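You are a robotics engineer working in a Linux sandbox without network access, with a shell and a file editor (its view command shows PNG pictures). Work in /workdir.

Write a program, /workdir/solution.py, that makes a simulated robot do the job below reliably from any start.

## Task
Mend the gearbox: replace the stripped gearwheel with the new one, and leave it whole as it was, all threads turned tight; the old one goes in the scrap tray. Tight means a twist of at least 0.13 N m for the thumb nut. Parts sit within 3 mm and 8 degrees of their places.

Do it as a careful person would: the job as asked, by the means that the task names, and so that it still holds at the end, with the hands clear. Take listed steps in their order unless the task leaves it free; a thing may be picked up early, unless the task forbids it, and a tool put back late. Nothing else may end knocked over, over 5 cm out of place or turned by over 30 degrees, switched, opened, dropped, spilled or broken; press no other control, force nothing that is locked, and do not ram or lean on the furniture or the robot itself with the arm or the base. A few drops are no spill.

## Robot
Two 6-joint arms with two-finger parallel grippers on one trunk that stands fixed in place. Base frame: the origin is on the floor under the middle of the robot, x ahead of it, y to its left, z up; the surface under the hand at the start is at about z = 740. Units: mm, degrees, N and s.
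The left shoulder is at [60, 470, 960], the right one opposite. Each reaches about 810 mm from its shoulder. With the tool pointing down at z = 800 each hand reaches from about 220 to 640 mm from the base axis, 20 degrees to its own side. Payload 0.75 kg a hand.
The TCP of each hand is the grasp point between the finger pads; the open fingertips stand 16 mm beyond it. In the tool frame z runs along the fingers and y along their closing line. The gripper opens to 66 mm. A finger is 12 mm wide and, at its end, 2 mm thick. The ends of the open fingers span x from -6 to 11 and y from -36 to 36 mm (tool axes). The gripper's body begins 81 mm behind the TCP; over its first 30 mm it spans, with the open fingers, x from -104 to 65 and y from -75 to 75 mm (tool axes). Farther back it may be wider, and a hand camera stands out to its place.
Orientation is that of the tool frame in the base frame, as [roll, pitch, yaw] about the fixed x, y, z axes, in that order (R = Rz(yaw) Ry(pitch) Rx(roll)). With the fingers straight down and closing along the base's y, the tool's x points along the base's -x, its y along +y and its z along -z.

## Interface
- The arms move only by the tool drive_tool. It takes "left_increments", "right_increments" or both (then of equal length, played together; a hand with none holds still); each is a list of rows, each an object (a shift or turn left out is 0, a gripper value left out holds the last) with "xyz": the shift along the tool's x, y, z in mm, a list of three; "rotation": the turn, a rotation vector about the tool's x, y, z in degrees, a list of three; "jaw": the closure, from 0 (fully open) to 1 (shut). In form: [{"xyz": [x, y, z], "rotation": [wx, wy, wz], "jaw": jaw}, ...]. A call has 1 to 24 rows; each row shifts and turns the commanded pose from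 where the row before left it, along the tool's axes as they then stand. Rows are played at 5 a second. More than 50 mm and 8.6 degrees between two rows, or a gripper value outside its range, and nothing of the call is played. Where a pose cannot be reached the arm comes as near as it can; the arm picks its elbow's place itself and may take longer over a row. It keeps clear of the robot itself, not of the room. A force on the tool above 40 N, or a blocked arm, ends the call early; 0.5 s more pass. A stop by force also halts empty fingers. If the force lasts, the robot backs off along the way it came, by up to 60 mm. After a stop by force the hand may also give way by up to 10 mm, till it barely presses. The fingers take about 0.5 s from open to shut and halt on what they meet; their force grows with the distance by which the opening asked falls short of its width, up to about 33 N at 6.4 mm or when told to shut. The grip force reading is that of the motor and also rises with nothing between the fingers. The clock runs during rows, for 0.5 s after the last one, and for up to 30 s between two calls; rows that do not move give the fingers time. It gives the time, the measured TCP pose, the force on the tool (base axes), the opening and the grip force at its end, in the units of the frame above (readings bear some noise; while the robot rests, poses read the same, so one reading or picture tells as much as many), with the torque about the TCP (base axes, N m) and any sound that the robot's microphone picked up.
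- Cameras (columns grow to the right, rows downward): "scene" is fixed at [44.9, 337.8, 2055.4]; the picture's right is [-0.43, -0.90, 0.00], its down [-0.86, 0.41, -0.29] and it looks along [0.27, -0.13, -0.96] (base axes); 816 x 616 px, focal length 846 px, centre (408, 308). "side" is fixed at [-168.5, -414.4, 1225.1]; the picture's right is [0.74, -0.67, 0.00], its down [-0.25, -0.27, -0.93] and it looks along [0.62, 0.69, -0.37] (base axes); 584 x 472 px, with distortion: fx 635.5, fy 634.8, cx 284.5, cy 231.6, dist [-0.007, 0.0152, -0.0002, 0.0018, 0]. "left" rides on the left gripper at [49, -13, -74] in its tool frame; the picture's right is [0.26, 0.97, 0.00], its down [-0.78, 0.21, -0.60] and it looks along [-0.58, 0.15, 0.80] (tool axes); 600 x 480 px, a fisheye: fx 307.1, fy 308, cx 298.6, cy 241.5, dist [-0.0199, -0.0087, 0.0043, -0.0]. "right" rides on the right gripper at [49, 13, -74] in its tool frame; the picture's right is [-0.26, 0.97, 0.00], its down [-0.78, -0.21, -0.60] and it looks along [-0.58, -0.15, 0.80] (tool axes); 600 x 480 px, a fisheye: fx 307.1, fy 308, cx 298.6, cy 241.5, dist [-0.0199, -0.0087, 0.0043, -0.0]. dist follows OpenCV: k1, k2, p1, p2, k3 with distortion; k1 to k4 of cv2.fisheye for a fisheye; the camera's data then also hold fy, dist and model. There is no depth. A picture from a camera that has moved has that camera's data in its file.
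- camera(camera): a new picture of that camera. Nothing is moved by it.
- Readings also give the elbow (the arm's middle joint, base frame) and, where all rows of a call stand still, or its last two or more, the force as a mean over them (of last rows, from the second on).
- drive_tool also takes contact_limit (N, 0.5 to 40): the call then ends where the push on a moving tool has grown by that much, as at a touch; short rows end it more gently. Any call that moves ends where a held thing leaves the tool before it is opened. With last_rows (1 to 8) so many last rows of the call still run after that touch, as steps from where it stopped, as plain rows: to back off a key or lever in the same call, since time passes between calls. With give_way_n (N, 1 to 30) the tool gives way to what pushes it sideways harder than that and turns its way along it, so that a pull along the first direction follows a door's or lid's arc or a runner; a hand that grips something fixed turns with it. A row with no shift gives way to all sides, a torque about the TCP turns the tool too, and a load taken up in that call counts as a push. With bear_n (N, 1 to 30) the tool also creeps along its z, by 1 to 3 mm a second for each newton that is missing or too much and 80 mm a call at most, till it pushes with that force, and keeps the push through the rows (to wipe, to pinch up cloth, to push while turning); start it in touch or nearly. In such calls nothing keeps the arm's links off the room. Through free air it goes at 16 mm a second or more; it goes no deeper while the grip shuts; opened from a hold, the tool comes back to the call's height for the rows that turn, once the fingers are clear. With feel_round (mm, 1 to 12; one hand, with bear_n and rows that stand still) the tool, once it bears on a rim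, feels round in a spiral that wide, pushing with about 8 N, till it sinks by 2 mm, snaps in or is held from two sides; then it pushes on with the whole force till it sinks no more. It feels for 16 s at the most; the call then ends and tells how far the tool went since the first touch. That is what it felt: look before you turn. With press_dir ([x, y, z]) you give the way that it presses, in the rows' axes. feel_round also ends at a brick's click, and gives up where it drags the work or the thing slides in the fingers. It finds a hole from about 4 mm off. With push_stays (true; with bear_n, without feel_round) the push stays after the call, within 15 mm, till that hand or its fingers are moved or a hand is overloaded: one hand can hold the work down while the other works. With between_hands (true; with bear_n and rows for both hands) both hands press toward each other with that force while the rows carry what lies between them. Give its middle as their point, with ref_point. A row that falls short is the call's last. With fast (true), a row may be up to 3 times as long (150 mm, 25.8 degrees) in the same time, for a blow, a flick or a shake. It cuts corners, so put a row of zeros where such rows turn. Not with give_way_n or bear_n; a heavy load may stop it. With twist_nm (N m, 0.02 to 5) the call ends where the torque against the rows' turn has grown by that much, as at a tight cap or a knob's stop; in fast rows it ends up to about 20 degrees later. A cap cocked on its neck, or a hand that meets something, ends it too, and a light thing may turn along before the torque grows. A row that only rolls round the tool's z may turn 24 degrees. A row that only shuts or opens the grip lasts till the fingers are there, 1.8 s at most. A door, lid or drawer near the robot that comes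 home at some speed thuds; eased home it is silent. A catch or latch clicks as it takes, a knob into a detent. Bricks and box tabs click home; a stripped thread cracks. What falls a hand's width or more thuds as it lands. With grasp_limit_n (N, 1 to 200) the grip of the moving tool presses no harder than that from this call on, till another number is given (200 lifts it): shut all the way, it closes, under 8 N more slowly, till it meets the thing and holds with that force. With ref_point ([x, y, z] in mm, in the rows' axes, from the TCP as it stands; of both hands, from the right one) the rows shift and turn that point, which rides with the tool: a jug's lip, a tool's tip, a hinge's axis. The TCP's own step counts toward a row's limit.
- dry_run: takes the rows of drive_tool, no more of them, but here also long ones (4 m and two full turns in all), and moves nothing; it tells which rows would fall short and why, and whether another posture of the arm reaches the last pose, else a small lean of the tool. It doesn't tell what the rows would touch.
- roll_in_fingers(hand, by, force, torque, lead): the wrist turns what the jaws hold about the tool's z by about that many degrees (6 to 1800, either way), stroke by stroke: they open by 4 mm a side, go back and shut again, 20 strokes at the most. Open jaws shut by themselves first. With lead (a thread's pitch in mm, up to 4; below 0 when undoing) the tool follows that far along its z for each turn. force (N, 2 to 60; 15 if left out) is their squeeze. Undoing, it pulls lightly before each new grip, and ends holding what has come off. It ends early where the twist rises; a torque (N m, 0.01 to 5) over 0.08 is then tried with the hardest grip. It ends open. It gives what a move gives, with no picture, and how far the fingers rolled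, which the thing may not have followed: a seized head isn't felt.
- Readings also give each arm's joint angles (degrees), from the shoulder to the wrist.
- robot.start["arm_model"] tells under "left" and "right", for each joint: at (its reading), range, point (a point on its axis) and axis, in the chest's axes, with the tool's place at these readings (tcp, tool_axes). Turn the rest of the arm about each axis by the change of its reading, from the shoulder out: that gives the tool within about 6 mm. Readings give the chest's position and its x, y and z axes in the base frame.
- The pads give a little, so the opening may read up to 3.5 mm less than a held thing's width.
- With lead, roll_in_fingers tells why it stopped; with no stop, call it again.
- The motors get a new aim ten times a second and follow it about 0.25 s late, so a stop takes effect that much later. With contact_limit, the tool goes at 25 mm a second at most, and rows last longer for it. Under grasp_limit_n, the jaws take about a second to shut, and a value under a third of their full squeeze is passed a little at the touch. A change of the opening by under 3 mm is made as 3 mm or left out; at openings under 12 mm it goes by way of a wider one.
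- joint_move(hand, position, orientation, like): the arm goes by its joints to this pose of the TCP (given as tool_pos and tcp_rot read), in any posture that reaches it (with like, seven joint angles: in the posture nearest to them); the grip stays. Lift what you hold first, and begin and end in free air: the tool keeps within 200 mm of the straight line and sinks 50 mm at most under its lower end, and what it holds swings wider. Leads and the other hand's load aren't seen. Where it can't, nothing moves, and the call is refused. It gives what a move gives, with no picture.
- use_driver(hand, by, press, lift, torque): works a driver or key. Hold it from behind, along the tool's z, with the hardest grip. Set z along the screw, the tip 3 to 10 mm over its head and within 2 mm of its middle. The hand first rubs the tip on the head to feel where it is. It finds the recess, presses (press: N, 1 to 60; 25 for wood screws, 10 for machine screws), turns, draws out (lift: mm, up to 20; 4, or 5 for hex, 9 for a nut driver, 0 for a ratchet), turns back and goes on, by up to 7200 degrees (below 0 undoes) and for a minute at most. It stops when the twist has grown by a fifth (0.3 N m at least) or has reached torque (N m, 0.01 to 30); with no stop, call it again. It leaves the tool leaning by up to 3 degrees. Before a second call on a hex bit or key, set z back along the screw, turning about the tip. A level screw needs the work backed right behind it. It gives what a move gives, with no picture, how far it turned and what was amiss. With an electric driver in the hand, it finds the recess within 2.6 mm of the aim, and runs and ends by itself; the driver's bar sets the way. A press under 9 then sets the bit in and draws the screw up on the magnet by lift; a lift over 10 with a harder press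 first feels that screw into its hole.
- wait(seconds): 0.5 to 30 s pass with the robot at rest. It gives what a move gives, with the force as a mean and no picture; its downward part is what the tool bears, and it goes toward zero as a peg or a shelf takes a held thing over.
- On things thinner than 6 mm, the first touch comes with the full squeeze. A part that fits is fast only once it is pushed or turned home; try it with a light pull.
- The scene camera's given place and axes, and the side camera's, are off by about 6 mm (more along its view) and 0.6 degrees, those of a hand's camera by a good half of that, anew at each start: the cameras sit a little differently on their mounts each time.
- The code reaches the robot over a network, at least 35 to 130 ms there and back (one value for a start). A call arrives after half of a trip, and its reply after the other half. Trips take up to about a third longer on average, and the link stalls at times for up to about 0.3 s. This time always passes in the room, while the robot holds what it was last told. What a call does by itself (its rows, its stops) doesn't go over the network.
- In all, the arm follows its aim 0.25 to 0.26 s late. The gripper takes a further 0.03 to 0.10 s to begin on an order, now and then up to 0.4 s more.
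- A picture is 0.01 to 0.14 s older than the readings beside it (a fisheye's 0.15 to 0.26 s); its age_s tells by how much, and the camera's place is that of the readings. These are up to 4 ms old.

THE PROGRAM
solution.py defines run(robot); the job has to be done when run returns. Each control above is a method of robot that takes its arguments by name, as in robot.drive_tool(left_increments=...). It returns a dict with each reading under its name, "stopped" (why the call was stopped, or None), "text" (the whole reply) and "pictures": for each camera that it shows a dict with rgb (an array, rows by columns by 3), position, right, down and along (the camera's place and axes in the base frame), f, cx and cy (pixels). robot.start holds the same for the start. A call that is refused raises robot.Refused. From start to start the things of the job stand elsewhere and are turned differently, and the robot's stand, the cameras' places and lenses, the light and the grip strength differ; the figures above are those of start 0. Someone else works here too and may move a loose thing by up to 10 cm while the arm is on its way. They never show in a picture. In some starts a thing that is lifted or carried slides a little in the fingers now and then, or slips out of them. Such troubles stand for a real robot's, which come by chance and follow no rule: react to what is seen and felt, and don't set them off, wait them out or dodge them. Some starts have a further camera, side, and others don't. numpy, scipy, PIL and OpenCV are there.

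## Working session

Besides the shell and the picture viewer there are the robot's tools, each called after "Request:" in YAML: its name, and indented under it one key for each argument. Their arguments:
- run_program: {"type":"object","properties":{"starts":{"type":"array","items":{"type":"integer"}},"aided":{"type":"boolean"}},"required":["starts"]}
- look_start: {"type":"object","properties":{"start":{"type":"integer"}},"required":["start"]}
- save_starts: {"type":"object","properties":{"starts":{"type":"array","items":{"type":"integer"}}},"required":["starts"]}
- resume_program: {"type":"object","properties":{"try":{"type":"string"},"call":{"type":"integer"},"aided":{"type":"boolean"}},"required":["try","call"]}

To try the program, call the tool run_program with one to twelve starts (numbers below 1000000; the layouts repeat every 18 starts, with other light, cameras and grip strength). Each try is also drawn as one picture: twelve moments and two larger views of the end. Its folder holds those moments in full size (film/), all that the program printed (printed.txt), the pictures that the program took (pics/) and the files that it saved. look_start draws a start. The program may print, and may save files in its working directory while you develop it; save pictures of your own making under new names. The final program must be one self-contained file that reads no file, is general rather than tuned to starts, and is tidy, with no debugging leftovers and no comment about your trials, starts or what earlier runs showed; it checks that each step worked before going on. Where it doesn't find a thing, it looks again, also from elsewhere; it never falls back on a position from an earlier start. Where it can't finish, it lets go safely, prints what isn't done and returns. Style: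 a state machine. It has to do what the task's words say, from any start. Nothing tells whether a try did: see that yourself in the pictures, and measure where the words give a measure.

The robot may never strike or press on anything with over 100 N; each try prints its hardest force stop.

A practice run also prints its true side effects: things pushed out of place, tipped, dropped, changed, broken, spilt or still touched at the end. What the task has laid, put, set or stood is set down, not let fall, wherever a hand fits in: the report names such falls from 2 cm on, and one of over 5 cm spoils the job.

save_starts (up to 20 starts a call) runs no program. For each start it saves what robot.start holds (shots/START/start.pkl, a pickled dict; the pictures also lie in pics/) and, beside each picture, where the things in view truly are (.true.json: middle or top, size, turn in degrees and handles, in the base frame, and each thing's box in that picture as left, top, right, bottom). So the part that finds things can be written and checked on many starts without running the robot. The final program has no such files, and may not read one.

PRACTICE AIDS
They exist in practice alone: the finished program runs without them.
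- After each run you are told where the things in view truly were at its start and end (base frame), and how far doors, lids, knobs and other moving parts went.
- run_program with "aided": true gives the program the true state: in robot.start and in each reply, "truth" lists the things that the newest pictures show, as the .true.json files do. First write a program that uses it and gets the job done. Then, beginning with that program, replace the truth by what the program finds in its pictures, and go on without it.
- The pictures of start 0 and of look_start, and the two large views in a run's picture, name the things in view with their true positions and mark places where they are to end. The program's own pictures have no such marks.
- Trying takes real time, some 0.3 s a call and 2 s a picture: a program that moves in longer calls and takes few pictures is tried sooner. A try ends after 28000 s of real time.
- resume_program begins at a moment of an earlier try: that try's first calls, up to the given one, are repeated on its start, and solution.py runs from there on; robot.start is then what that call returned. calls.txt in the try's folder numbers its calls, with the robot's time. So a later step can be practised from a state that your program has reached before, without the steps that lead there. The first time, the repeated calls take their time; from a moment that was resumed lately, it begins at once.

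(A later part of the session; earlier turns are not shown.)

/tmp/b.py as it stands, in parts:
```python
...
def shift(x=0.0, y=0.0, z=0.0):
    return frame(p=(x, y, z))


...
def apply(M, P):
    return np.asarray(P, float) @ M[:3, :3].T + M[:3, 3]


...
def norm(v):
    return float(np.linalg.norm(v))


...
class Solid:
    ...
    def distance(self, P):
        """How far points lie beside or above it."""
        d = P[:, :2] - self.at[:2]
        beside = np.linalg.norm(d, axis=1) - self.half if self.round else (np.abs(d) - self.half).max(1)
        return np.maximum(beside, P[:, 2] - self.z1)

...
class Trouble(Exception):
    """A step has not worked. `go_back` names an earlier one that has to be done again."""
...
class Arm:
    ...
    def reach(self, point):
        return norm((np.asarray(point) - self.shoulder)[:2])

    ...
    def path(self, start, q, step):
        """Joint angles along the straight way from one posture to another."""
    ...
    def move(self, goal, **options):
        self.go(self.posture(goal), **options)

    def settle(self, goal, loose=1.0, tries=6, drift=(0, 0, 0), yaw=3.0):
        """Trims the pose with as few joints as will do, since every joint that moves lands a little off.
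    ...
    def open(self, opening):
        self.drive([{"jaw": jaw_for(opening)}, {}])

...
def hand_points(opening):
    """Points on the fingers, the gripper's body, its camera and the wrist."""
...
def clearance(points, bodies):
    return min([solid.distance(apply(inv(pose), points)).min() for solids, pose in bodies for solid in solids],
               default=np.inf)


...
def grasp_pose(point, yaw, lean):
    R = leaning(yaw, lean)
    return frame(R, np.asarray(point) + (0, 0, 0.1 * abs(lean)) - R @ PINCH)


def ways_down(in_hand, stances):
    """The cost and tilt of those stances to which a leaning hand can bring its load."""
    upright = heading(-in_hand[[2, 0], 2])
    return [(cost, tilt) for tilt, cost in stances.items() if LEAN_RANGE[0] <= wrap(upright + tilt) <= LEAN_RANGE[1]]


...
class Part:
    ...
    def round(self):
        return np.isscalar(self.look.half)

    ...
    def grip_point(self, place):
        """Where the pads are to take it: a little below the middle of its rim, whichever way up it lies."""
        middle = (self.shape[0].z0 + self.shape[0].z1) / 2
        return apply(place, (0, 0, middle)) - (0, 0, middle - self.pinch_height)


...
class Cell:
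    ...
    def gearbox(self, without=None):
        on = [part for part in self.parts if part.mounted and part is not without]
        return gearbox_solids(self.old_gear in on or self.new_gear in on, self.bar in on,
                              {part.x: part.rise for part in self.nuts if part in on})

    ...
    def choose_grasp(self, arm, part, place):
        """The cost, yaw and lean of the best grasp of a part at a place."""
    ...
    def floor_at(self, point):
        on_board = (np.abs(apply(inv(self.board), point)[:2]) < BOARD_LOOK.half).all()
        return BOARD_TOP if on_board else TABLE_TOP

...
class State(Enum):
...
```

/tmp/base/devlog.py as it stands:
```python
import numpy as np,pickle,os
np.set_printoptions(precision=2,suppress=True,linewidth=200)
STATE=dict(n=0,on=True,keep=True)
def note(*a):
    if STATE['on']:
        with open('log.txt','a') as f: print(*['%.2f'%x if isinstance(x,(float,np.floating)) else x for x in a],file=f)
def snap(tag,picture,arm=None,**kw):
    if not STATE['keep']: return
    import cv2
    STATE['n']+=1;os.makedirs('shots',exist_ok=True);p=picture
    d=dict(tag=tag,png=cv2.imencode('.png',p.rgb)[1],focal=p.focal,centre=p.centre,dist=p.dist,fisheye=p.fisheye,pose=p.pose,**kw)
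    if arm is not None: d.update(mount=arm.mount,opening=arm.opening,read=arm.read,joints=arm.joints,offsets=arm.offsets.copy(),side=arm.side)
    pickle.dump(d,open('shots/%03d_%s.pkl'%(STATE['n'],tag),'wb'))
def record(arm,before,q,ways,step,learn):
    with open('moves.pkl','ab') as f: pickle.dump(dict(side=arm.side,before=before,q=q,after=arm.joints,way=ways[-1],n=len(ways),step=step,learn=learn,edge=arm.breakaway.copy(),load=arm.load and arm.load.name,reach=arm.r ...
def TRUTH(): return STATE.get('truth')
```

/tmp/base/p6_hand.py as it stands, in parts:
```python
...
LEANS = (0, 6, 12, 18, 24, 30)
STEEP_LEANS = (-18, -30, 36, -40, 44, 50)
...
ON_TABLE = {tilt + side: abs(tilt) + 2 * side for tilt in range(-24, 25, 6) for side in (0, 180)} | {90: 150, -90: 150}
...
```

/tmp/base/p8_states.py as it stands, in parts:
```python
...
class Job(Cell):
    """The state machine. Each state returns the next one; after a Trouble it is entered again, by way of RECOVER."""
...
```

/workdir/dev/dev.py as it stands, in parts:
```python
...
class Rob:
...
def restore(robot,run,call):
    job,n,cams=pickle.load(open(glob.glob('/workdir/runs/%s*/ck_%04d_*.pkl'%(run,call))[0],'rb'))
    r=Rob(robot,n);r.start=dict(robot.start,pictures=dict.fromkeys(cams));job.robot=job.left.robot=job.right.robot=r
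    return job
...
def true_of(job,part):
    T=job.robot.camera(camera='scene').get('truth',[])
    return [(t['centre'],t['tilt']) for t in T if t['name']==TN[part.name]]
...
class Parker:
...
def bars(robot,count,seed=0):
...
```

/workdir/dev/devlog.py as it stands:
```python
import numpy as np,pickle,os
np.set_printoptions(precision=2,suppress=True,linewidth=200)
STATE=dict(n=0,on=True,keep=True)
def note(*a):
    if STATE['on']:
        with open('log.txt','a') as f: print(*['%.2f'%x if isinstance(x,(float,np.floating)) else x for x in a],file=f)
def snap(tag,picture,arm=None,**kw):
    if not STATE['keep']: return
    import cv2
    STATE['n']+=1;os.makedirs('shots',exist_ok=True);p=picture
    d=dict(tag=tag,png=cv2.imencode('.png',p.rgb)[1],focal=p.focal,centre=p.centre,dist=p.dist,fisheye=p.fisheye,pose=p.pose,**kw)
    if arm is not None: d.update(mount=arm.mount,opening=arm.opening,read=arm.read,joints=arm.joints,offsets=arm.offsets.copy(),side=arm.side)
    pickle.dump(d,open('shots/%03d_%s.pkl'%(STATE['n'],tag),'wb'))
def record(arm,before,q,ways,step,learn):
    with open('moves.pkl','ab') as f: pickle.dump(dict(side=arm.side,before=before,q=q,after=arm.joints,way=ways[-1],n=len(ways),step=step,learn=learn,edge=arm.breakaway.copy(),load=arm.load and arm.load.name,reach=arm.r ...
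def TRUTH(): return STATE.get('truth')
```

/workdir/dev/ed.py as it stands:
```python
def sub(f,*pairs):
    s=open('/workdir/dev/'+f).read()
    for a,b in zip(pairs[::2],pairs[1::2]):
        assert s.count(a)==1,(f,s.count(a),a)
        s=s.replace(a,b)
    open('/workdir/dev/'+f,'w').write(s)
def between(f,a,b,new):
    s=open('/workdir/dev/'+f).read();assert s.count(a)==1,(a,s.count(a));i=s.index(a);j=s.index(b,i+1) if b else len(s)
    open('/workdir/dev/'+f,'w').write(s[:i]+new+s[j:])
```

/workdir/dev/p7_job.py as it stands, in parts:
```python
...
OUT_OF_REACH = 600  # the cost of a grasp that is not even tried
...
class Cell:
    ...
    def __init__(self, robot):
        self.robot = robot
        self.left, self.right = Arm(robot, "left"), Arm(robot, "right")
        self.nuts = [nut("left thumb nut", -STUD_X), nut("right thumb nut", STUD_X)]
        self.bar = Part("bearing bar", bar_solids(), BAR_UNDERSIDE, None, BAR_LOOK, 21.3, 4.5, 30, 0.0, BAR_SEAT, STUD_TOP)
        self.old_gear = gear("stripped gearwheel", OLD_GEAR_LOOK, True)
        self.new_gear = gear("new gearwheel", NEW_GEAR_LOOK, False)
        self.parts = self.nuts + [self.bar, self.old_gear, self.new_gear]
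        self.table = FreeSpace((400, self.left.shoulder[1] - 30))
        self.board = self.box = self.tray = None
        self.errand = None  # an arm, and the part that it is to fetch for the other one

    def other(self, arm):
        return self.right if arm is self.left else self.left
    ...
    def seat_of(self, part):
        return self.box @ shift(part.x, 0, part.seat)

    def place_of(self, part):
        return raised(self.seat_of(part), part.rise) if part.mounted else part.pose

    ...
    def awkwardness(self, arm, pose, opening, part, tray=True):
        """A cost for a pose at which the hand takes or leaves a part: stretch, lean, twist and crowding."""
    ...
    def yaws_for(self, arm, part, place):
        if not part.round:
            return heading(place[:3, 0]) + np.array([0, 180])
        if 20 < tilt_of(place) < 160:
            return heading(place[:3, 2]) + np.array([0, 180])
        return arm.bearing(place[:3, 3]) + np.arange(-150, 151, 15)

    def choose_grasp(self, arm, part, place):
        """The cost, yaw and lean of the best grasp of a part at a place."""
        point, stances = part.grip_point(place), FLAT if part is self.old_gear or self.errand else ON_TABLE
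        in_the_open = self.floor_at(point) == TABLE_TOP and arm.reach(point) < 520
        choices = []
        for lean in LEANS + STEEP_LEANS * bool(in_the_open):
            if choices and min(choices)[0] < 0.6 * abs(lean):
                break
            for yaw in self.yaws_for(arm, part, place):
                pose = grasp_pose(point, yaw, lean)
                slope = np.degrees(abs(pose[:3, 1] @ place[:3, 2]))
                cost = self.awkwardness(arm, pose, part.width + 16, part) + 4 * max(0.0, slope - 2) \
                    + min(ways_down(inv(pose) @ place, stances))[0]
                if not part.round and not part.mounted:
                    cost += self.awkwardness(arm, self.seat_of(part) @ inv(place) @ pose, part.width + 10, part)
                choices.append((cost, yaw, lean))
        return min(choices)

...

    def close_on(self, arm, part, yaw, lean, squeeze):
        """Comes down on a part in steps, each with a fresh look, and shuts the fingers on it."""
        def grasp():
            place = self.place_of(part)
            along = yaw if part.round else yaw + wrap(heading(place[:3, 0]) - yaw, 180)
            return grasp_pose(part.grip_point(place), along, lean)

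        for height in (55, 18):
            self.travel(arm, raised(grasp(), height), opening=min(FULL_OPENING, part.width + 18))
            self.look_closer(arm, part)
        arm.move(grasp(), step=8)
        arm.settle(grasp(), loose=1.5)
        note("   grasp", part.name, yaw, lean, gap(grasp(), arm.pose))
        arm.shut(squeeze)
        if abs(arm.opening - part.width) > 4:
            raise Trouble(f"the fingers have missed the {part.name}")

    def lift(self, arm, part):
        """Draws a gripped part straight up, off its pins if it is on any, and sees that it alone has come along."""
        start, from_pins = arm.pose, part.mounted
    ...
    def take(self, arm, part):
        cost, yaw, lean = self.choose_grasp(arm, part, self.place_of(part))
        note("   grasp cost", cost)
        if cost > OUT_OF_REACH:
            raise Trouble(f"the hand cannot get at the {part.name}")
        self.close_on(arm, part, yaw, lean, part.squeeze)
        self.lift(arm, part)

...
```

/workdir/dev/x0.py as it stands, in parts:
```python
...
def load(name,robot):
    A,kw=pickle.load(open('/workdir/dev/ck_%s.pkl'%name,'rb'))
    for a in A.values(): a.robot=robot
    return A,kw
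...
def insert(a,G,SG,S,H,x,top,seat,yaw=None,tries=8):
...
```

```bash
cd /workdir/dev; cat > t42.py <<'E'
from dev import *
import sys
job,n,cams=pickle.load(open(glob.glob('/workdir/runs/056_start17/ck_0354_*.pkl')[0],'rb'))
arm,part=job.left,job.bar
print('bar',part.pose.round(2))
c,yaw,lean=job.choose_grasp(arm,part,part.pose);print(c,yaw,lean)
pose=grasp_pose(part.grip_point(part.pose),yaw,lean)
print('goal',pose[:3,3],'stopped at',arm.pose[:3,3],gap(pose,arm.pose).round(1))
for P in (pose,arm.pose):
    pts=apply(P,hand_points(part.width+18))
    print('gearbox',clearance(pts,[(job.gearbox(without=part),job.box)]))
    tips=pts[np.argsort(pts[:,2])[:12]]
    print([(t.round().tolist(),job.floor_at(t)) for t in tips])
print(job.board.round(2),BOARD_LOOK.half)
print(open('/workdir/runs/056_start17/calls.txt').read().split('\n')[350:355])
E
timeout 100 python t42.py; cat p4_parts.py
```

```text
from p3_arm import *
# ------------------------------------------------------------------ the parts, in mm

TABLE_TOP, BOARD_TOP = 740.0, 749.0
STUD_X, STUD_TOP = 62.0, 101.0
PIN_X, PIN_TOP = 17.0, 83.5
PLATE_TOP = 48.35
GEAR_SEAT, BAR_SEAT, NUT_SEAT = 60.0, 77.0, 87.0
THREAD_LENGTH, THREAD_PITCH = 6.0, 1.0
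UNSEEN = (0, 0, 0, 0)


def disc(x, y, z, radius, weight=1.0, under=False):
    return Solid(x, y, z, z, radius, (weight, 0, 0, 0), under=under)


def nut_solids(x=0.0, z=0.0):
    return [Solid(x, 0, z + 4.7, z + 13.3, 13.15, (0, 0, 0.5, 0.5)),
            disc(x, 0, z + 14, 12.35, 1.5), disc(x, 0, z + 14, 3.2, 2)]


def bar_solids(z=0.0):
    return [Solid(0, 0, z, z + 10, (72.6, 10.6), (1, 0.4, 0.6, 1))] \
        + [disc(x, 0, z + 10, 2.55) for x in (-PIN_X, PIN_X)] + [disc(x, 0, z + 10, 3.3) for x in (-STUD_X, STUD_X)]


def gear_solids(x=0.0, z=0.0, weight=1.0):
    return [Solid(x, 0, z, z + 10.2, 24.9, (weight, 0.7 * weight, 0, 0), tooth=3.1),
            Solid(x, 0, z + 10.2, z + 16, 7.75, (0.5, 0.5, 0.5, 0)), disc(x, 0, z + 16, 2.3, 2 * weight)]


# What shows of a part only once it has fallen over.
NUT_COLLAR = Solid(0, 0, 0, 4, 6.9, (1, 0.7, 0.7, 0))
NUT_UNDERSIDE = [NUT_COLLAR, disc(0, 0, 4, 12.35, 1.5, True), disc(0, 0, 0, 3.3, 2, True)]
BAR_UNDERSIDE = [disc(hole.at[0], 0, 0, hole.half, 1, True) for hole in bar_solids()[1:]]
GEAR_UNDERSIDE = [Solid(0, 0, 0, 10.2, 24.9, (0, 0, 0.5, 0.5), tooth=3.1), disc(0, 0, 0, 2.3, 2, True)]


def gearbox_solids(gear, bar, nuts):
    """The gearbox about the middle of its foot, x toward the gearwheel; `nuts` maps a stud to its nut's rise."""
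    solids = [Solid(0, 0, 0, 8.6, (78, 36), (1, 0.2, 1, 1)), Solid(0, 0, 46.7, PLATE_TOP, (71.57, 29.55), (1, 0.5, 0.5, 0)),
              Solid(-PIN_X, 0, 50, 58, 22.0, (0.3, 0, 0, 0), tooth=3.1), Solid(-PIN_X, 0, 58, 71, 11, UNSEEN),
              Solid(-46, 0, 50, 58, 7.1, (0.3, 0, 0, 0), tooth=3.1),
              Solid(PIN_X, 0, PLATE_TOP, GEAR_SEAT, 5.87, (1, 0.5, 0.5, 0.5))]
    solids += [disc(i * 64.6, j * 22.3, PLATE_TOP, 3.2, 0.3) for i in (1, -1) for j in (1, -1)]
    for x in (-STUD_X, STUD_X):
        solids.append(Solid(x, 0, PLATE_TOP, BAR_SEAT, 5.22, (1, 1, 1, 1)))
        if x in nuts:
            solids += nut_solids(x, NUT_SEAT + nuts[x])
        else:
            solids += [Solid(x, 0, BAR_SEAT, STUD_TOP - 0.7, 2.92, (1, 0, 0, 1)), disc(x, 0, STUD_TOP, 2.0)]
    if gear:
        solids += gear_solids(PIN_X, GEAR_SEAT, 0.3)
    if bar:
        return solids + bar_solids(BAR_SEAT)[:3]
    for x in (-PIN_X, PIN_X):
        solids += [Solid(x, 0, GEAR_SEAT, PIN_TOP - 0.7, 2.3, (0, 0, 0, 1)), disc(x, 0, PIN_TOP, 1.47, 1.5)]
    return solidsTraceback (most recent call last):
  File "/workdir/dev/t42.py", line 3, in <module>
    job,n,cams=pickle.load(open(glob.glob('/workdir/runs/056_start17/ck_0354_*.pkl')[0],'rb'))
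               ~~~~~~~~~~~^^^^^^^^^^^^^^^^^^^^^^^^^^^^^^^^^^^^^^^^^^^^^^^^^^^^^^^^^^^^^^^^^^^^
AttributeError: Can't get attribute 'Refused' on <module '__main__' from '/workdir/dev/t42.py'>
```

```bash
cd /workdir/dev; sed -i 's/^import sys$/import sys\nclass Refused(Exception): pass/' t42.py; timeout 100 python t42.py
```

```text
bar [[  0.98   0.2   -0.04 350.38]
 [ -0.2    0.98   0.01 319.99]
 [  0.04  -0.     1.   744.54]
 [  0.     0.     0.     1.  ]]
34.21134695559495 -11.736939131331017 0
goal [351.15 319.84 761.54] stopped at [356.72 314.95 776.06] [ 5.6 -4.9 14.5 -1.1 -1.5 -4. ]
gearbox 1.8417755652243955
[([353.0, 343.0, 746.0], 740.0), ([344.0, 298.0, 746.0], 749.0), ([359.0, 341.0, 746.0], 740.0), ([349.0, 297.0, 746.0], 749.0), ([348.0, 344.0, 746.0], 740.0), ([339.0, 299.0, 746.0], 749.0), ([347.0, 341.0, 746.0], 740.0), ([339.0, 302.0, 746.0], 740.0), ([358.0, 338.0, 746.0], 740.0), ([350.0, 300.0, 746.0], 749.0), ([345.0, 301.0, 746.0], 749.0), ([353.0, 340.0, 746.0], 740.0)]
gearbox 1.8882901737507147
[([356.0, 339.0, 760.0], 740.0), ([355.0, 336.0, 760.0], 740.0), ([361.0, 337.0, 760.0], 740.0), ([360.0, 334.0, 760.0], 740.0), ([366.0, 336.0, 760.0], 740.0), ([365.0, 333.0, 760.0], 740.0), ([344.0, 298.0, 760.0], 749.0), ([343.0, 295.0, 760.0], 749.0), ([349.0, 296.0, 760.0], 749.0), ([349.0, 293.0, 760.0], 749.0), ([355.0, 295.0, 760.0], 749.0), ([354.0, 292.0, 760.0], 749.0)]
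[[ -0.04  -1.     0.   402.34]
 [  1.    -0.04   0.    73.3 ]
 [  0.     0.     1.   749.  ]
 [  0.     0.     0.     1.  ]] (230, 120)
['351 657.6 s camera', '352 659.5 s drive_tool', '353 660.3 s joint_move', '354 660.5 s camera', '355 661.3 s drive_tool']
```

```bash
cd /workdir/dev; cat >> t42.py <<'E'
print('box',job.box.round(1))
for yaw in job.yaws_for(arm,part,part.pose):
    for lean in LEANS+STEEP_LEANS:
        pose=grasp_pose(part.grip_point(part.pose),yaw,lean)
        out=[]
        for extra in (16,8):
            pts=apply(pose,hand_points(part.width+extra))
            out.append(round(clearance(pts,[(job.gearbox(without=part),job.box)]),1))
        print(round(yaw),lean,out,round(job.awkwardness(arm,pose,part.width+16,part)),round(job.awkwardness(arm, job.seat_of(part) @ inv(part.pose) @ pose, part.width + 10, part)),min(ways_down(inv(pose) @ part.pose, ON_TABLE))[0])
pose=grasp_pose(part.grip_point(part.pose),-11.7,0)
H=hand_points(part.width+18);pts=apply(inv(job.box)@pose,H)
for s in job.gearbox(without=part):
    d=s.distance(pts);k=d.argmin()
    if d[k]<12: print(s.at,s.z0,s.z1,s.half,d[k].round(1),H[k].round())
E
timeout 100 python t42.py | tail -42; diff old/v050/p7_job.py old/v051wip/p7_job.py
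```

```text
[([353.0, 343.0, 746.0], 740.0), ([344.0, 298.0, 746.0], 749.0), ([359.0, 341.0, 746.0], 740.0), ([349.0, 297.0, 746.0], 749.0), ([348.0, 344.0, 746.0], 740.0), ([339.0, 299.0, 746.0], 749.0), ([347.0, 341.0, 746.0], 740.0), ([339.0, 302.0, 746.0], 740.0), ([358.0, 338.0, 746.0], 740.0), ([350.0, 300.0, 746.0], 749.0), ([345.0, 301.0, 746.0], 749.0), ([353.0, 340.0, 746.0], 740.0)]
gearbox 1.8882901737507147
[([356.0, 339.0, 760.0], 740.0), ([355.0, 336.0, 760.0], 740.0), ([361.0, 337.0, 760.0], 740.0), ([360.0, 334.0, 760.0], 740.0), ([366.0, 336.0, 760.0], 740.0), ([365.0, 333.0, 760.0], 740.0), ([344.0, 298.0, 760.0], 749.0), ([343.0, 295.0, 760.0], 749.0), ([349.0, 296.0, 760.0], 749.0), ([349.0, 293.0, 760.0], 749.0), ([355.0, 295.0, 760.0], 749.0), ([354.0, 292.0, 760.0], 749.0)]
[[ -0.04  -1.     0.   402.34]
 [  1.    -0.04   0.    73.3 ]
 [  0.     0.     1.   749.  ]
 [  0.     0.     0.     1.  ]] (230, 120)
['351 657.6 s camera', '352 659.5 s drive_tool', '353 660.3 s joint_move', '354 660.5 s camera', '355 661.3 s drive_tool']
box [[  0.1   1.    0.  333.6]
 [ -1.    0.1   0.  202.2]
 [  0.    0.    1.  749. ]
 [  0.    0.    0.    1. ]]
-12 0 [np.float64(2.2), np.float64(2.5)] 24 10 0
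-12 6 [np.float64(-0.1), np.float64(0.9)] 34 10 0
-12 12 [np.float64(-1.2), np.float64(1.5)] 63 13 0
-12 18 [np.float64(2.5), np.float64(3.2)] 234 17 0
-12 24 [np.float64(-2.4), np.float64(-0.2)] 430 21 0
-12 30 [np.float64(-0.8), np.float64(2.8)] 606 24 0
-12 -18 [np.float64(-0.0), np.float64(0.7)] 41 18 0
-12 -30 [np.float64(2.0), np.float64(5.9)] 43 45 0
-12 36 [np.float64(3.3), np.float64(6.1)] 955 200 0
-12 -40 [np.float64(0.4), np.float64(3.8)] 327 27 6
-12 44 [np.float64(3.7), np.float64(7.6)] 1177 353 0
-12 50 [np.float64(5.4), np.float64(8.8)] 1300 456 0
168 0 [np.float64(-0.7), np.float64(0.6)] 37 13 0
168 6 [np.float64(2.5), np.float64(2.5)] 431 17 0
168 12 [np.float64(0.4), np.float64(0.8)] 441 21 0
168 18 [np.float64(-0.5), np.float64(2.1)] 447 24 0
168 24 [np.float64(-0.1), np.float64(1.3)] 450 28 0
168 30 [np.float64(2.2), np.float64(3.2)] 446 96 0
168 -18 [np.float64(-2.4), np.float64(-0.2)] 662 17 0
168 -30 [np.float64(2.5), np.float64(3.9)] 1009 24 0
168 36 [np.float64(3.5), np.float64(5.5)] 622 494 0
168 -40 [np.float64(4.2), np.float64(7.9)] 1456 632 0
168 44 [np.float64(2.5), np.float64(3.8)] 682 486 0
168 50 [np.float64(2.5), np.float64(3.5)] 723 478 0
[0. 0. 0.] 0 8.6 (78, 36) 7.3 [ -9. -30.  -2.]
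[0. 0. 0.] 46.7 48.35 (71.57, 29.55) 1.8 [-18. -40. -26.]
[-64.6  22.3   0. ] 48.35 48.35 3.2 7.4 [-22. -47. -38.]
[-62.   0.   0.] 48.35 77.0 5.22 6.6 [ 21. -59. -68.]
[-62.   0.   0.] 77.0 100.3 2.92 2.5 [ 13. -62. -81.]
[-62.   0.   0.] 101.0 101.0 2.0 3.4 [ 13. -62. -81.]
348c348,349
<         return -8 < height < part.radius + 12 + 45 * on_gearbox and not self.is_twin(picture, part, pose) \
---
>         highest = part.radius + 57 if on_gearbox else apply(standing(part.shape, pose[:3, :3], np.zeros(3)), (0, 0, 7))[2] + 18
>         return -8 < height < highest and not self.is_twin(picture, part, pose) \
387c388
<         return seen if merit > GOOD_FIT + (0.25 if 45 < tilt_of(seen) < 135 else 0.1) else None
---
>         return seen if merit > GOOD_FIT + (0.25 if part.round and 45 < tilt_of(seen) < 135 else 0.1) else None
427c428
<                 if tilt_of(inv(before) @ seen) < 15:
---
>                 if abs(wrap(tilt_of(inv(before) @ seen), 360 if part.round else 180)) < 15:
520a522,524
>         elif not part.round and abs(part.pose[2, 1]) > 0.6:
>             self.topple(arm, part)
>             raise Trouble(f"the {part.name} lay on its narrow side")
521a526,538
> 
>     def topple(self, arm, part):
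>         """Tips the bar onto a broad side, by a push of the shut fingers against its upper edge."""
>         def pushing(distance, side, yaw, lean):
>             return grasp_pose(point + distance * side * unit(part.pose[:3, 2] * (1, 1, 0)), yaw, lean)
> 
>         point = part.grip_point(part.pose) + (0, 0, 5)
>         push = min(itertools.product((1, -1), self.yaws_for(arm, part, part.pose), LEANS),
>                    key=lambda push: sum(self.awkwardness(arm, pushing(far, *push), 0, part) for far in (-25, 15, 45)))
>         note("   TOPPLE", push, point)
>         self.travel(arm, raised(pushing(-25, *push), 50), opening=0)
>         arm.move(pushing(-25, *push), step=8)
>         arm.move(pushing(15, *push), step=4, learn=False)
```

```bash
cd /workdir/dev; cat ed.py; mkdir -p old/v056; cp p?_*.py old/v056/; python - <<'E'
from ed import *
import re
s=open('p7_job.py').read()
def rep(a,b):
    global s
    assert s.count(a)==1,(s.count(a),a)
    s=s.replace(a,b)
rep("""        self.errand = None  # an arm, and the part that it is to fetch for the other one
""","""        self.errand = None  # an arm, and the part that it is to fetch for the other one
        self.failed_grasps = []
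""")
rep("""                    + min(ways_down(inv(pose) @ place, stances))[0]
""","""                    + min(ways_down(inv(pose) @ place, stances))[0] \\
                    + 30 * sum(norm(gap(pose, other)) < 20 for other in self.failed_grasps)
""")
rep('''    def close_on(self, arm, part, yaw, lean, squeeze):
        """Comes down on a part in steps, each with a fresh look, and shuts the fingers on it."""
        def grasp():
            place = self.place_of(part)
''','''    def close_on(self, arm, part, yaw, lean, squeeze, off_centre=0.0):
        """Comes down on a part in steps, each with a fresh look, and shuts the fingers on it."""
        def grasp():
            place = self.place_of(part) @ shift(off_centre)
''')
rep('''        arm.move(grasp(), step=8)
        arm.settle(grasp(), loose=1.5)
''','''        self.failed_grasps.append(grasp())
        arm.move(grasp(), step=8)
        arm.settle(grasp(), loose=1.5)
''')
rep('''            raise Trouble(f"the fingers have missed the {part.name}")

    def lift(''','''            raise Trouble(f"the fingers have missed the {part.name}")
        self.failed_grasps.clear()

    def lift(''')
rep('''        cost, yaw, lean = self.choose_grasp(arm, part, self.place_of(part))
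        note("   grasp cost", cost)
        if cost > OUT_OF_REACH:
            raise Trouble(f"the hand cannot get at the {part.name}")
        self.close_on(arm, part, yaw, lean, part.squeeze)
''','''        """Grips a part and lifts it. The loose bar is taken nearer an end if there is no room at its middle."""
        choices = []
        for off_centre in (0,) if part.round or part.mounted else (0, 28, -28, 52, -52):
            cost, yaw, lean = self.choose_grasp(arm, part, self.place_of(part) @ shift(off_centre))
            cramped = not choices or choices[0][0] > CRAMPED
            if cramped:
                choices.append((cost + 0.2 * abs(off_centre), yaw, lean, off_centre))
        cost, yaw, lean, off_centre = min(choices)
        note("   grasp cost", cost, off_centre, [round(c[0]) for c in choices])
        if cost > OUT_OF_REACH:
            raise Trouble(f"the hand cannot get at the {part.name}")
        self.close_on(arm, part, yaw, lean, part.squeeze, off_centre)
''')
open('p7_job.py','w').write(s)
E
grep -h -B3 "grasp cost" ../runs/056_start1[34][49]/log.txt | grep -A3 -E "spot bearing|==" | grep -E "grasp cost|spot bearing" | head -20; ls ../runs/048_start91; cat ../runs/04[58]_start*/log.txt | awk '/^== /{st=$2} /grasp cost/{if(st=="FIT_BAR")print $3}' | sort -n | tr '\n' ' '
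```

```text
def sub(f,*pairs):
    s=open('/workdir/dev/'+f).read()
    for a,b in zip(pairs[::2],pairs[1::2]):
        assert s.count(a)==1,(f,s.count(a),a)
        s=s.replace(a,b)
    open('/workdir/dev/'+f,'w').write(s)
def between(f,a,b,new):
    s=open('/workdir/dev/'+f).read();assert s.count(a)==1,(a,s.count(a));i=s.index(a);j=s.index(b,i+1) if b else len(s)
    open('/workdir/dev/'+f,'w').write(s[:i]+new+s[j:])
   grasp cost 8.73
   grasp cost 0.00
   grasp cost 7.05
   grasp cost 0.00
   spot bearing bar 0.86 [ 0.83  3.36 -1.52  0.38 -0.1   0.04]
   grasp cost 1.80
   spot bearing bar 0.82 [-1.61 -1.51  0.82 -0.35  0.76 -0.12]
   grasp cost 8.08
   grasp cost 39.33
calls.txt
ck_0000_GET_READY.pkl
ck_0016_SURVEY.pkl
ck_0027_DRAW_NEAR.pkl
ck_0069_REMOVE_NUTS.pkl
ck_0204_REMOVE_BAR.pkl
ck_0227_SCRAP_GEAR.pkl
ck_0261_FIT_GEAR.pkl
ck_0268_RECOVER.pkl
ck_0273_FIT_GEAR.pkl
ck_0321_FIT_BAR.pkl
ck_0351_FIT_NUTS.pkl
ck_0580_INSPECT.pkl
ck_0586_PUT_BACK.pkl
film
film.png
log.txt
moves.pkl
pics
printed.txt
shots
solution.py
7.59 8.02 8.22 8.28 8.30 8.31 8.42 8.48 8.59 8.78 8.78 8.79 8.84 8.97 9.41 9.79 9.82 9.85 9.91 9.97 9.99 10.27 10.78 
```

```bash
cd /workdir/dev; python - <<'E'
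from ed import *
between('p7_job.py','''        choices = []
        for off_centre in (0,) if''','''        if cost > OUT_OF_REACH:''','''        place = self.place_of(part)
        hemmed_in = not (part.round or part.mounted) and clearance(place[None, :3, 3], [(self.gearbox(), self.box)]) < 70
        choices = [(*self.choose_grasp(arm, part, place @ shift(x)), x) for x in (0,) + (-52, -28, 28, 52) * bool(hemmed_in)]
        cost, yaw, lean, off_centre = min(choices, key=lambda choice: choice[0] + 0.2 * abs(choice[3]))
        note("   grasp cost", cost, off_centre, [round(c[0]) for c in choices])
''')
sub('p7_job.py','The loose bar is taken nearer an end if there is no room at its middle.','A bar that lies close to the gearbox may be taken nearer one of its ends.')
sub('dev.py',"    r=Rob(robot,n);r.start","    job.__dict__.setdefault('failed_grasps',[])\n    r=Rob(robot,n);r.start")
E
cat stub.py; cat > /workdir/solution.py <<'E'
import sys; sys.path.insert(0,'/workdir/dev')
def run(robot):
    import dev
    job=dev.restore(robot,'056_start17',312)
    job.troubles.clear();job.state=dev.State.REMOVE_BAR
    job.remove_bar=dev.Parker(job,job.bar);dev.Job.checkpoint=lambda j:dev.note('==',j.state.name);job.run()
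    print(dev.true_of(job,job.bar))
E
```

```text
import sys;sys.path.insert(0,'/workdir/dev')
import dev
def run(robot): dev.start(robot)
```

Request:
resume_program:
  try: "056_start17"
  call: 312
  aided: true

```text
start 17: the program ran to its end; ended at 693 s after 56 calls; force stops 2, the hardest at 44 N; side effects: none; picture: runs/057_start17/film.png
truly, at the start (base frame, mm): gearbox bed middle [326.0, 200.0, 799.0], turned -86.0 degrees; idler gear middle [325.0, 217.0, 809.0], turned -86.0 degrees; gearwheel middle [436.0, 254.0, 757.0], turned -82.0 degrees; bearing bar middle [326.0, 200.0, 831.0], turned -86.0 degrees; thumb nut middle [322.0, 262.0, 843.0], turned -86.0 degrees; thumb nut middle [330.0, 138.0, 843.0], turned -86.0 degrees; stripped gearwheel middle [327.0, 183.0, 817.0], turned -86.0 degrees; scrap top [457.0, -46.0, 753.0], turned -12.0 degrees; gearbox work board middle [395.0, 67.0, 744.0], turned -88.0 degrees; scrap tray middle [457.0, -46.0, 760.0], turned -12.0 degrees; gearbox leaflet middle [684.0, 144.0, 873.0], turned -101.0 degrees
truly, at the end (base frame, mm): gearbox bed middle [326.0, 197.0, 799.0], turned -87.0 degrees; idler gear middle [325.0, 215.0, 809.0], turned -87.0 degrees; gearwheel middle [437.0, 253.0, 757.0], turned -82.0 degrees; bearing bar middle [362.0, 459.0, 745.0], turned -47.0 degrees; thumb nut middle [504.0, 391.0, 747.0], turned 174.0 degrees; thumb nut middle [525.0, 459.0, 747.0], turned -178.0 degrees; stripped gearwheel middle [327.0, 181.0, 817.0], turned -87.0 degrees; scrap top [457.0, -47.0, 753.0], turned -12.0 degrees; blue club t-shirt middle [464.0, -465.0, 775.0], its own corners (two of the hem, then the upper outer ends) [[488.0, -525.0, 741.0],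 [441.0, -474.0, 741.0], [475.0, -359.0, 741.0], [503.0, -440.0, 741.0]], the middle of its top edge [486.0, -449.0, 817.0], 17% lying open; tape measure middle [650.0, 554.0, 773.0], turned -115.0 degrees; enamel mug middle [750.0, 464.0, 780.0], turned -40.0 degrees; gearbox work board middle [395.0, 65.0, 744.0], turned -88.0 degrees; gearbox leaflet middle [684.0, 144.0, 873.0], turned -101.0 degrees; glue bottle middle [770.0, 564.0, 827.0], turned -80.0 degrees
!! 324 stopped in row 6 (left hand): the force on the tool passed its limit at 41 N (the readings []
While taking the bearing bar off: the left arm was stopped: stopped in row 6 (left hand): the force on the tool passed its limit at 41 N (the readings are from after the stop); the commanded pose is now the measured one.
!! 337 stopped in row 5 (left hand): the force on the tool passed its limit at 44 N (the readings []
While taking the bearing bar off: the left arm was stopped: stopped in row 5 (left hand): the force on the tool passed its limit at 44 N (the readings are from after the stop); the commanded pose is now the measured one.
[([362.0, 459.0, 745.0], 0)]
```

```bash
cd /workdir/dev; cut -c1-220 ../runs/057_start17/log.txt; ls ../runs/057_start17/pics | grep png | tr '\n' ' '
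```

```text
== REMOVE_BAR
   fallen bearing bar [(0.84, array([350., 316., 741.]), 18), (0.84, array([350., 316., 741.]), 17), (0.83, array([350., 317., 741.]), 12)]
   spot left thumb nut 0.78 [ 1.24  0.24 -0.42 -0.06  0.09  0.  ]
   spot right thumb nut 0.78 [-19.55 -66.95  -0.43  -0.18   0.01  -0.  ]
   fallen bearing bar [(0.86, array([349., 319., 746.]), 9), (0.86, array([349., 319., 746.]), 8), (0.86, array([349., 319., 746.]), 9)]
   grasp cost 68.80 0 [69, 67, 70, 70, 66]
   closer 0.85 [ 0.46 -0.07 -0.72 -0.18  1.39 -0.51]
   closer 0.82 [ 0.26 -0.07  0.48 -0.93  0.1  -0.02]
  !! 324 627.20 stopped in row 6 (left hand): the force on the tool passed its limit at 41 N (the readings are from after the stop); the commanded pose is now the measured one []
TROUBLE the left arm was stopped: stopped in row 6 (left hand): the force on the tool passed its limit at 41 N (the readings are from after the stop); the commanded pose is now the measured one
== RECOVER
== REMOVE_BAR
   spot bearing bar 0.84 [ -0.15   0.81  -0.75  -1.51  15.45 179.  ]
   spot new gearwheel 0.80 [-0.32 -1.04  0.39  0.03  0.49  0.  ]
   grasp cost 33.95 -28 [50, 31, 34, 37, 30]
   closer 0.82 [ 0.74  0.3  -1.04 -0.84 -1.24  0.08]
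   closer 0.74 [-0.03 -0.27  0.46  0.58 -0.35 -0.03]
  !! 337 645.50 stopped in row 5 (left hand): the force on the tool passed its limit at 44 N (the readings are from after the stop); the commanded pose is now the measured one []
TROUBLE the left arm was stopped: stopped in row 5 (left hand): the force on the tool passed its limit at 44 N (the readings are from after the stop); the commanded pose is now the measured one
== RECOVER
== REMOVE_BAR
   spot bearing bar 0.84 [  -0.81   -0.2     0.57    5.68   -1.51 -179.9 ]
   spot new gearwheel 0.77 [ 1.33 -0.91 -1.89 -0.34 -0.58  0.  ]
   grasp cost 30.08 52 [51, 30, 51, 38, 30]
   closer 0.77 [ 0.57  0.86 -0.1   0.62 -0.89  0.17]
   closer 0.71 [ 0.04 -0.2  -0.19 -0.35 -0.54 -0.3 ]
   grasp bearing bar -11.76 0 [ 0.12  0.07  1.42 -0.05  0.25 -0.5 ]
   held 0.63 chg [-1.45  0.88  2.62  0.79 -2.16  0.31] at [52.44  0.93 22.98] 22.20
parking bearing bar [368.  460.1 740. ] 45.24
parking bearing bar [368.  460.1 740. ] 46.84
parking bearing bar [368.  460.1 740. ] 46.84
   held 0.62 chg [-0.18  0.16  0.42 -0.55 -0.19  0.05] at [52.26  1.09 23.4 ] 22.20
   set down bearing bar -46.86 0 3.85 [ 1.44 -0.05 -1.8   0.06  0.32 -0.37]
359_scene.png 361_left.png 364_left.png 368_left.png 370_left.png 380_left.png 382_left.png 384_left.png 393_left.png 396_left.png 399_left.png 403_left.png 406_left.png 409_left.png 417_scene.png 
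```

```bash
cd /workdir/dev; cat > t43.py <<'E'
from dev import *
class Refused(Exception): pass
job,n,cams=pickle.load(open(glob.glob('/workdir/runs/056_start17/ck_0354_*.pkl')[0],'rb'))
arm,part=job.left,job.bar
for x in (0,-28,28,-52,52,-62,62):
    place=part.pose@shift(x);out=[]
    for yaw in job.yaws_for(arm,part,place):
        for lean in (0,6,12,18,-18,-30):
            pose=grasp_pose(part.grip_point(place),yaw,lean)
            c=clearance(apply(pose,hand_points(part.width+16)),[(job.gearbox(without=part),job.box)])
            a=job.awkwardness(arm,pose,part.width+16,part)
            if a<80: out.append((round(yaw),lean,round(c,1),round(a)))
    print(x,[tuple(map(float,o)) for o in out])
E
timeout 100 python t43.py; grep -n "def distance" -A12 p2_vision.py
```

```text
0 [(-12.0, 0.0, 2.2, 24.0), (-12.0, 6.0, -0.1, 34.0), (-12.0, 12.0, -1.2, 63.0), (-12.0, -18.0, -0.0, 41.0), (-12.0, -30.0, 2.0, 43.0), (168.0, 0.0, -0.7, 37.0)]
-28 [(-12.0, 0.0, 1.7, 25.0), (-12.0, 6.0, -1.9, 40.0), (-12.0, -18.0, -1.9, 47.0), (-12.0, -30.0, -2.0, 55.0), (168.0, 0.0, -2.8, 43.0)]
28 [(-12.0, 0.0, 1.1, 27.0), (-12.0, 6.0, 1.1, 31.0), (-12.0, 12.0, -2.6, 45.0), (-12.0, -18.0, 7.6, 19.0), (-12.0, -30.0, 7.7, 32.0)]
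-52 [(-12.0, 0.0, 2.4, 23.0), (-12.0, 6.0, 0.9, 52.0), (-12.0, -18.0, -0.4, 42.0), (-12.0, -30.0, -6.9, 69.0), (168.0, 0.0, 4.0, 23.0), (168.0, 6.0, 2.4, 31.0)]
52 [(-12.0, 0.0, 2.5, 23.0), (-12.0, 6.0, 0.8, 31.0), (-12.0, 12.0, 2.2, 31.0), (-12.0, 18.0, 0.3, 40.0), (-12.0, -18.0, 24.1, 17.0), (-12.0, -30.0, 24.0, 34.0)]
-62 [(-12.0, 0.0, 0.9, 28.0), (-12.0, 6.0, 1.3, 50.0), (-12.0, -18.0, -3.7, 53.0), (-12.0, -30.0, -4.8, 63.0), (168.0, 0.0, 1.8, 29.0), (168.0, 6.0, 4.4, 25.0)]
62 [(-12.0, 0.0, 4.2, 18.0), (-12.0, 6.0, 2.1, 28.0), (-12.0, 12.0, 0.9, 35.0), (-12.0, 18.0, 3.0, 32.0), (-12.0, -18.0, 32.0, 28.0), (-12.0, -30.0, 33.6, 47.0)]
158:    def distance(self, P):
159-        """How far points lie beside or above it."""
160-        d = P[:, :2] - self.at[:2]
161-        beside = np.linalg.norm(d, axis=1) - self.half if self.round else (np.abs(d) - self.half).max(1)
162-        return np.maximum(beside, P[:, 2] - self.z1)
163-
164-    def hides(self, eye, P, skin=0.4):
165-        if self.z1 - self.z0 <= 2 * skin:
166-            return np.zeros(len(P), bool)
167-        D = P - eye
168-        D = np.where(np.abs(D) < 1e-9, 1e-9, D)
169-        e = eye - self.at
170-        a, b = (self.z0 + skin - e[2]) / D[:, 2], (self.z1 - skin - e[2]) / D[:, 2]
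```

```bash
cd /workdir/dev; python - <<'E'
from ed import *
sub('p7_job.py','''        in_the_open = self.floor_at(point) == TABLE_TOP and arm.reach(point) < 520
''','''        loose_bar = not (part.round or part.mounted)
        may_lean_far = (loose_bar or self.floor_at(point) == TABLE_TOP) and arm.reach(point) < 520
''','bool(in_the_open)','bool(may_lean_far)','''                if not part.round and not part.mounted:
                    cost += self.awkwardness(arm, self.seat_of(part) @ inv(place) @ pose, part.width + 10, part)
''','''                if loose_bar:
                    room = clearance(apply(pose, hand_points(part.width + 16)), [(self.gearbox(), self.box)])
                    cost += self.awkwardness(arm, self.seat_of(part) @ inv(place) @ pose, part.width + 10, part) \\
                        + 10 * max(0.0, 9 - room)
''')
E
grep -n "def choose_grasp" -A26 p7_job.py
```

```text
157:    def choose_grasp(self, arm, part, place):
158-        """The cost, yaw and lean of the best grasp of a part at a place."""
159-        point, stances = part.grip_point(place), FLAT if part is self.old_gear or self.errand else ON_TABLE
160-        loose_bar = not (part.round or part.mounted)
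161-        may_lean_far = (loose_bar or self.floor_at(point) == TABLE_TOP) and arm.reach(point) < 520
162-        choices = []
163-        for lean in LEANS + STEEP_LEANS * bool(may_lean_far):
164-            if choices and min(choices)[0] < 0.6 * abs(lean):
165-                break
166-            for yaw in self.yaws_for(arm, part, place):
167-                pose = grasp_pose(point, yaw, lean)
168-                slope = np.degrees(abs(pose[:3, 1] @ place[:3, 2]))
169-                cost = self.awkwardness(arm, pose, part.width + 16, part) + 4 * max(0.0, slope - 2) \
170-                    + min(ways_down(inv(pose) @ place, stances))[0] \
171-                    + 30 * sum(norm(gap(pose, other)) < 20 for other in self.failed_grasps)
172-                if loose_bar:
173-                    room = clearance(apply(pose, hand_points(part.width + 16)), [(self.gearbox(), self.box)])
174-                    cost += self.awkwardness(arm, self.seat_of(part) @ inv(place) @ pose, part.width + 10, part) \
175-                        + 10 * max(0.0, 9 - room)
176-                choices.append((cost, yaw, lean))
177-        return min(choices)
178-
179-    def choose_parking(self, part):
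180-        """A free place on the table for a part. The small parts leave room for the bar."""
181-        grid, room = self.table.grid, self.table.radii() - part.radius
182-        taken = [(other, other.pose[:3, 3]) for other in self.loose()]
183-        if self.bar not in self.loose() and self.bar.parking is not None and not part.capsized:
```

Request:
resume_program:
  try: "056_start17"
  call: 312
  aided: true

```text
start 17: the program ran to its end; ended at 657 s after 29 calls; force stops 0; side effects: none; picture: runs/058_start17/film.png
truly, at the start (base frame, mm): gearbox bed middle [326.0, 200.0, 799.0], turned -86.0 degrees; idler gear middle [325.0, 217.0, 809.0], turned -86.0 degrees; gearwheel middle [436.0, 254.0, 757.0], turned -82.0 degrees; bearing bar middle [326.0, 200.0, 831.0], turned -86.0 degrees; thumb nut middle [322.0, 262.0, 843.0], turned -86.0 degrees; thumb nut middle [330.0, 138.0, 843.0], turned -86.0 degrees; stripped gearwheel middle [327.0, 183.0, 817.0], turned -86.0 degrees; scrap top [457.0, -46.0, 753.0], turned -12.0 degrees; gearbox work board middle [395.0, 67.0, 744.0], turned -88.0 degrees; scrap tray middle [457.0, -46.0, 760.0], turned -12.0 degrees; gearbox leaflet middle [684.0, 144.0, 873.0], turned -101.0 degrees
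truly, at the end (base frame, mm): gearbox bed middle [326.0, 200.0, 799.0], turned -87.0 degrees; idler gear middle [325.0, 217.0, 809.0], turned -87.0 degrees; gearwheel middle [437.0, 254.0, 757.0], turned -82.0 degrees; bearing bar middle [365.0, 457.0, 745.0], turned -64.0 degrees; thumb nut middle [504.0, 391.0, 747.0], turned 174.0 degrees; thumb nut middle [525.0, 459.0, 747.0], turned -178.0 degrees; stripped gearwheel middle [327.0, 183.0, 817.0], turned -87.0 degrees; scrap top [457.0, -46.0, 753.0], turned -12.0 degrees; blue club t-shirt middle [464.0, -465.0, 775.0], its own corners (two of the hem, then the upper outer ends) [[488.0, -525.0, 741.0], [441.0, -474.0, 741.0], [475.0, -359.0, 741.0], [503.0, -440.0, 741.0]], the middle of its top edge [486.0, -449.0, 817.0], 17% lying open; tape measure middle [650.0, 554.0, 773.0], turned -115.0 degrees; gearbox work board middle [395.0, 66.0, 744.0], turned -88.0 degrees; enamel mug middle [750.0, 464.0, 780.0], turned -40.0 degrees; gearbox leaflet middle [684.0, 144.0, 873.0], turned -101.0 degrees; glue bottle middle [770.0, 564.0, 827.0], turned -80.0 degrees
[([365.0, 457.0, 745.0], 0)]
```

```bash
cd /workdir/dev; cat > /workdir/solution.py <<'E'
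import sys; sys.path.insert(0,'/workdir/dev')
import dev
def run(robot): dev.bars(robot,6,seed=3)
E
```

```text
(no output)
```

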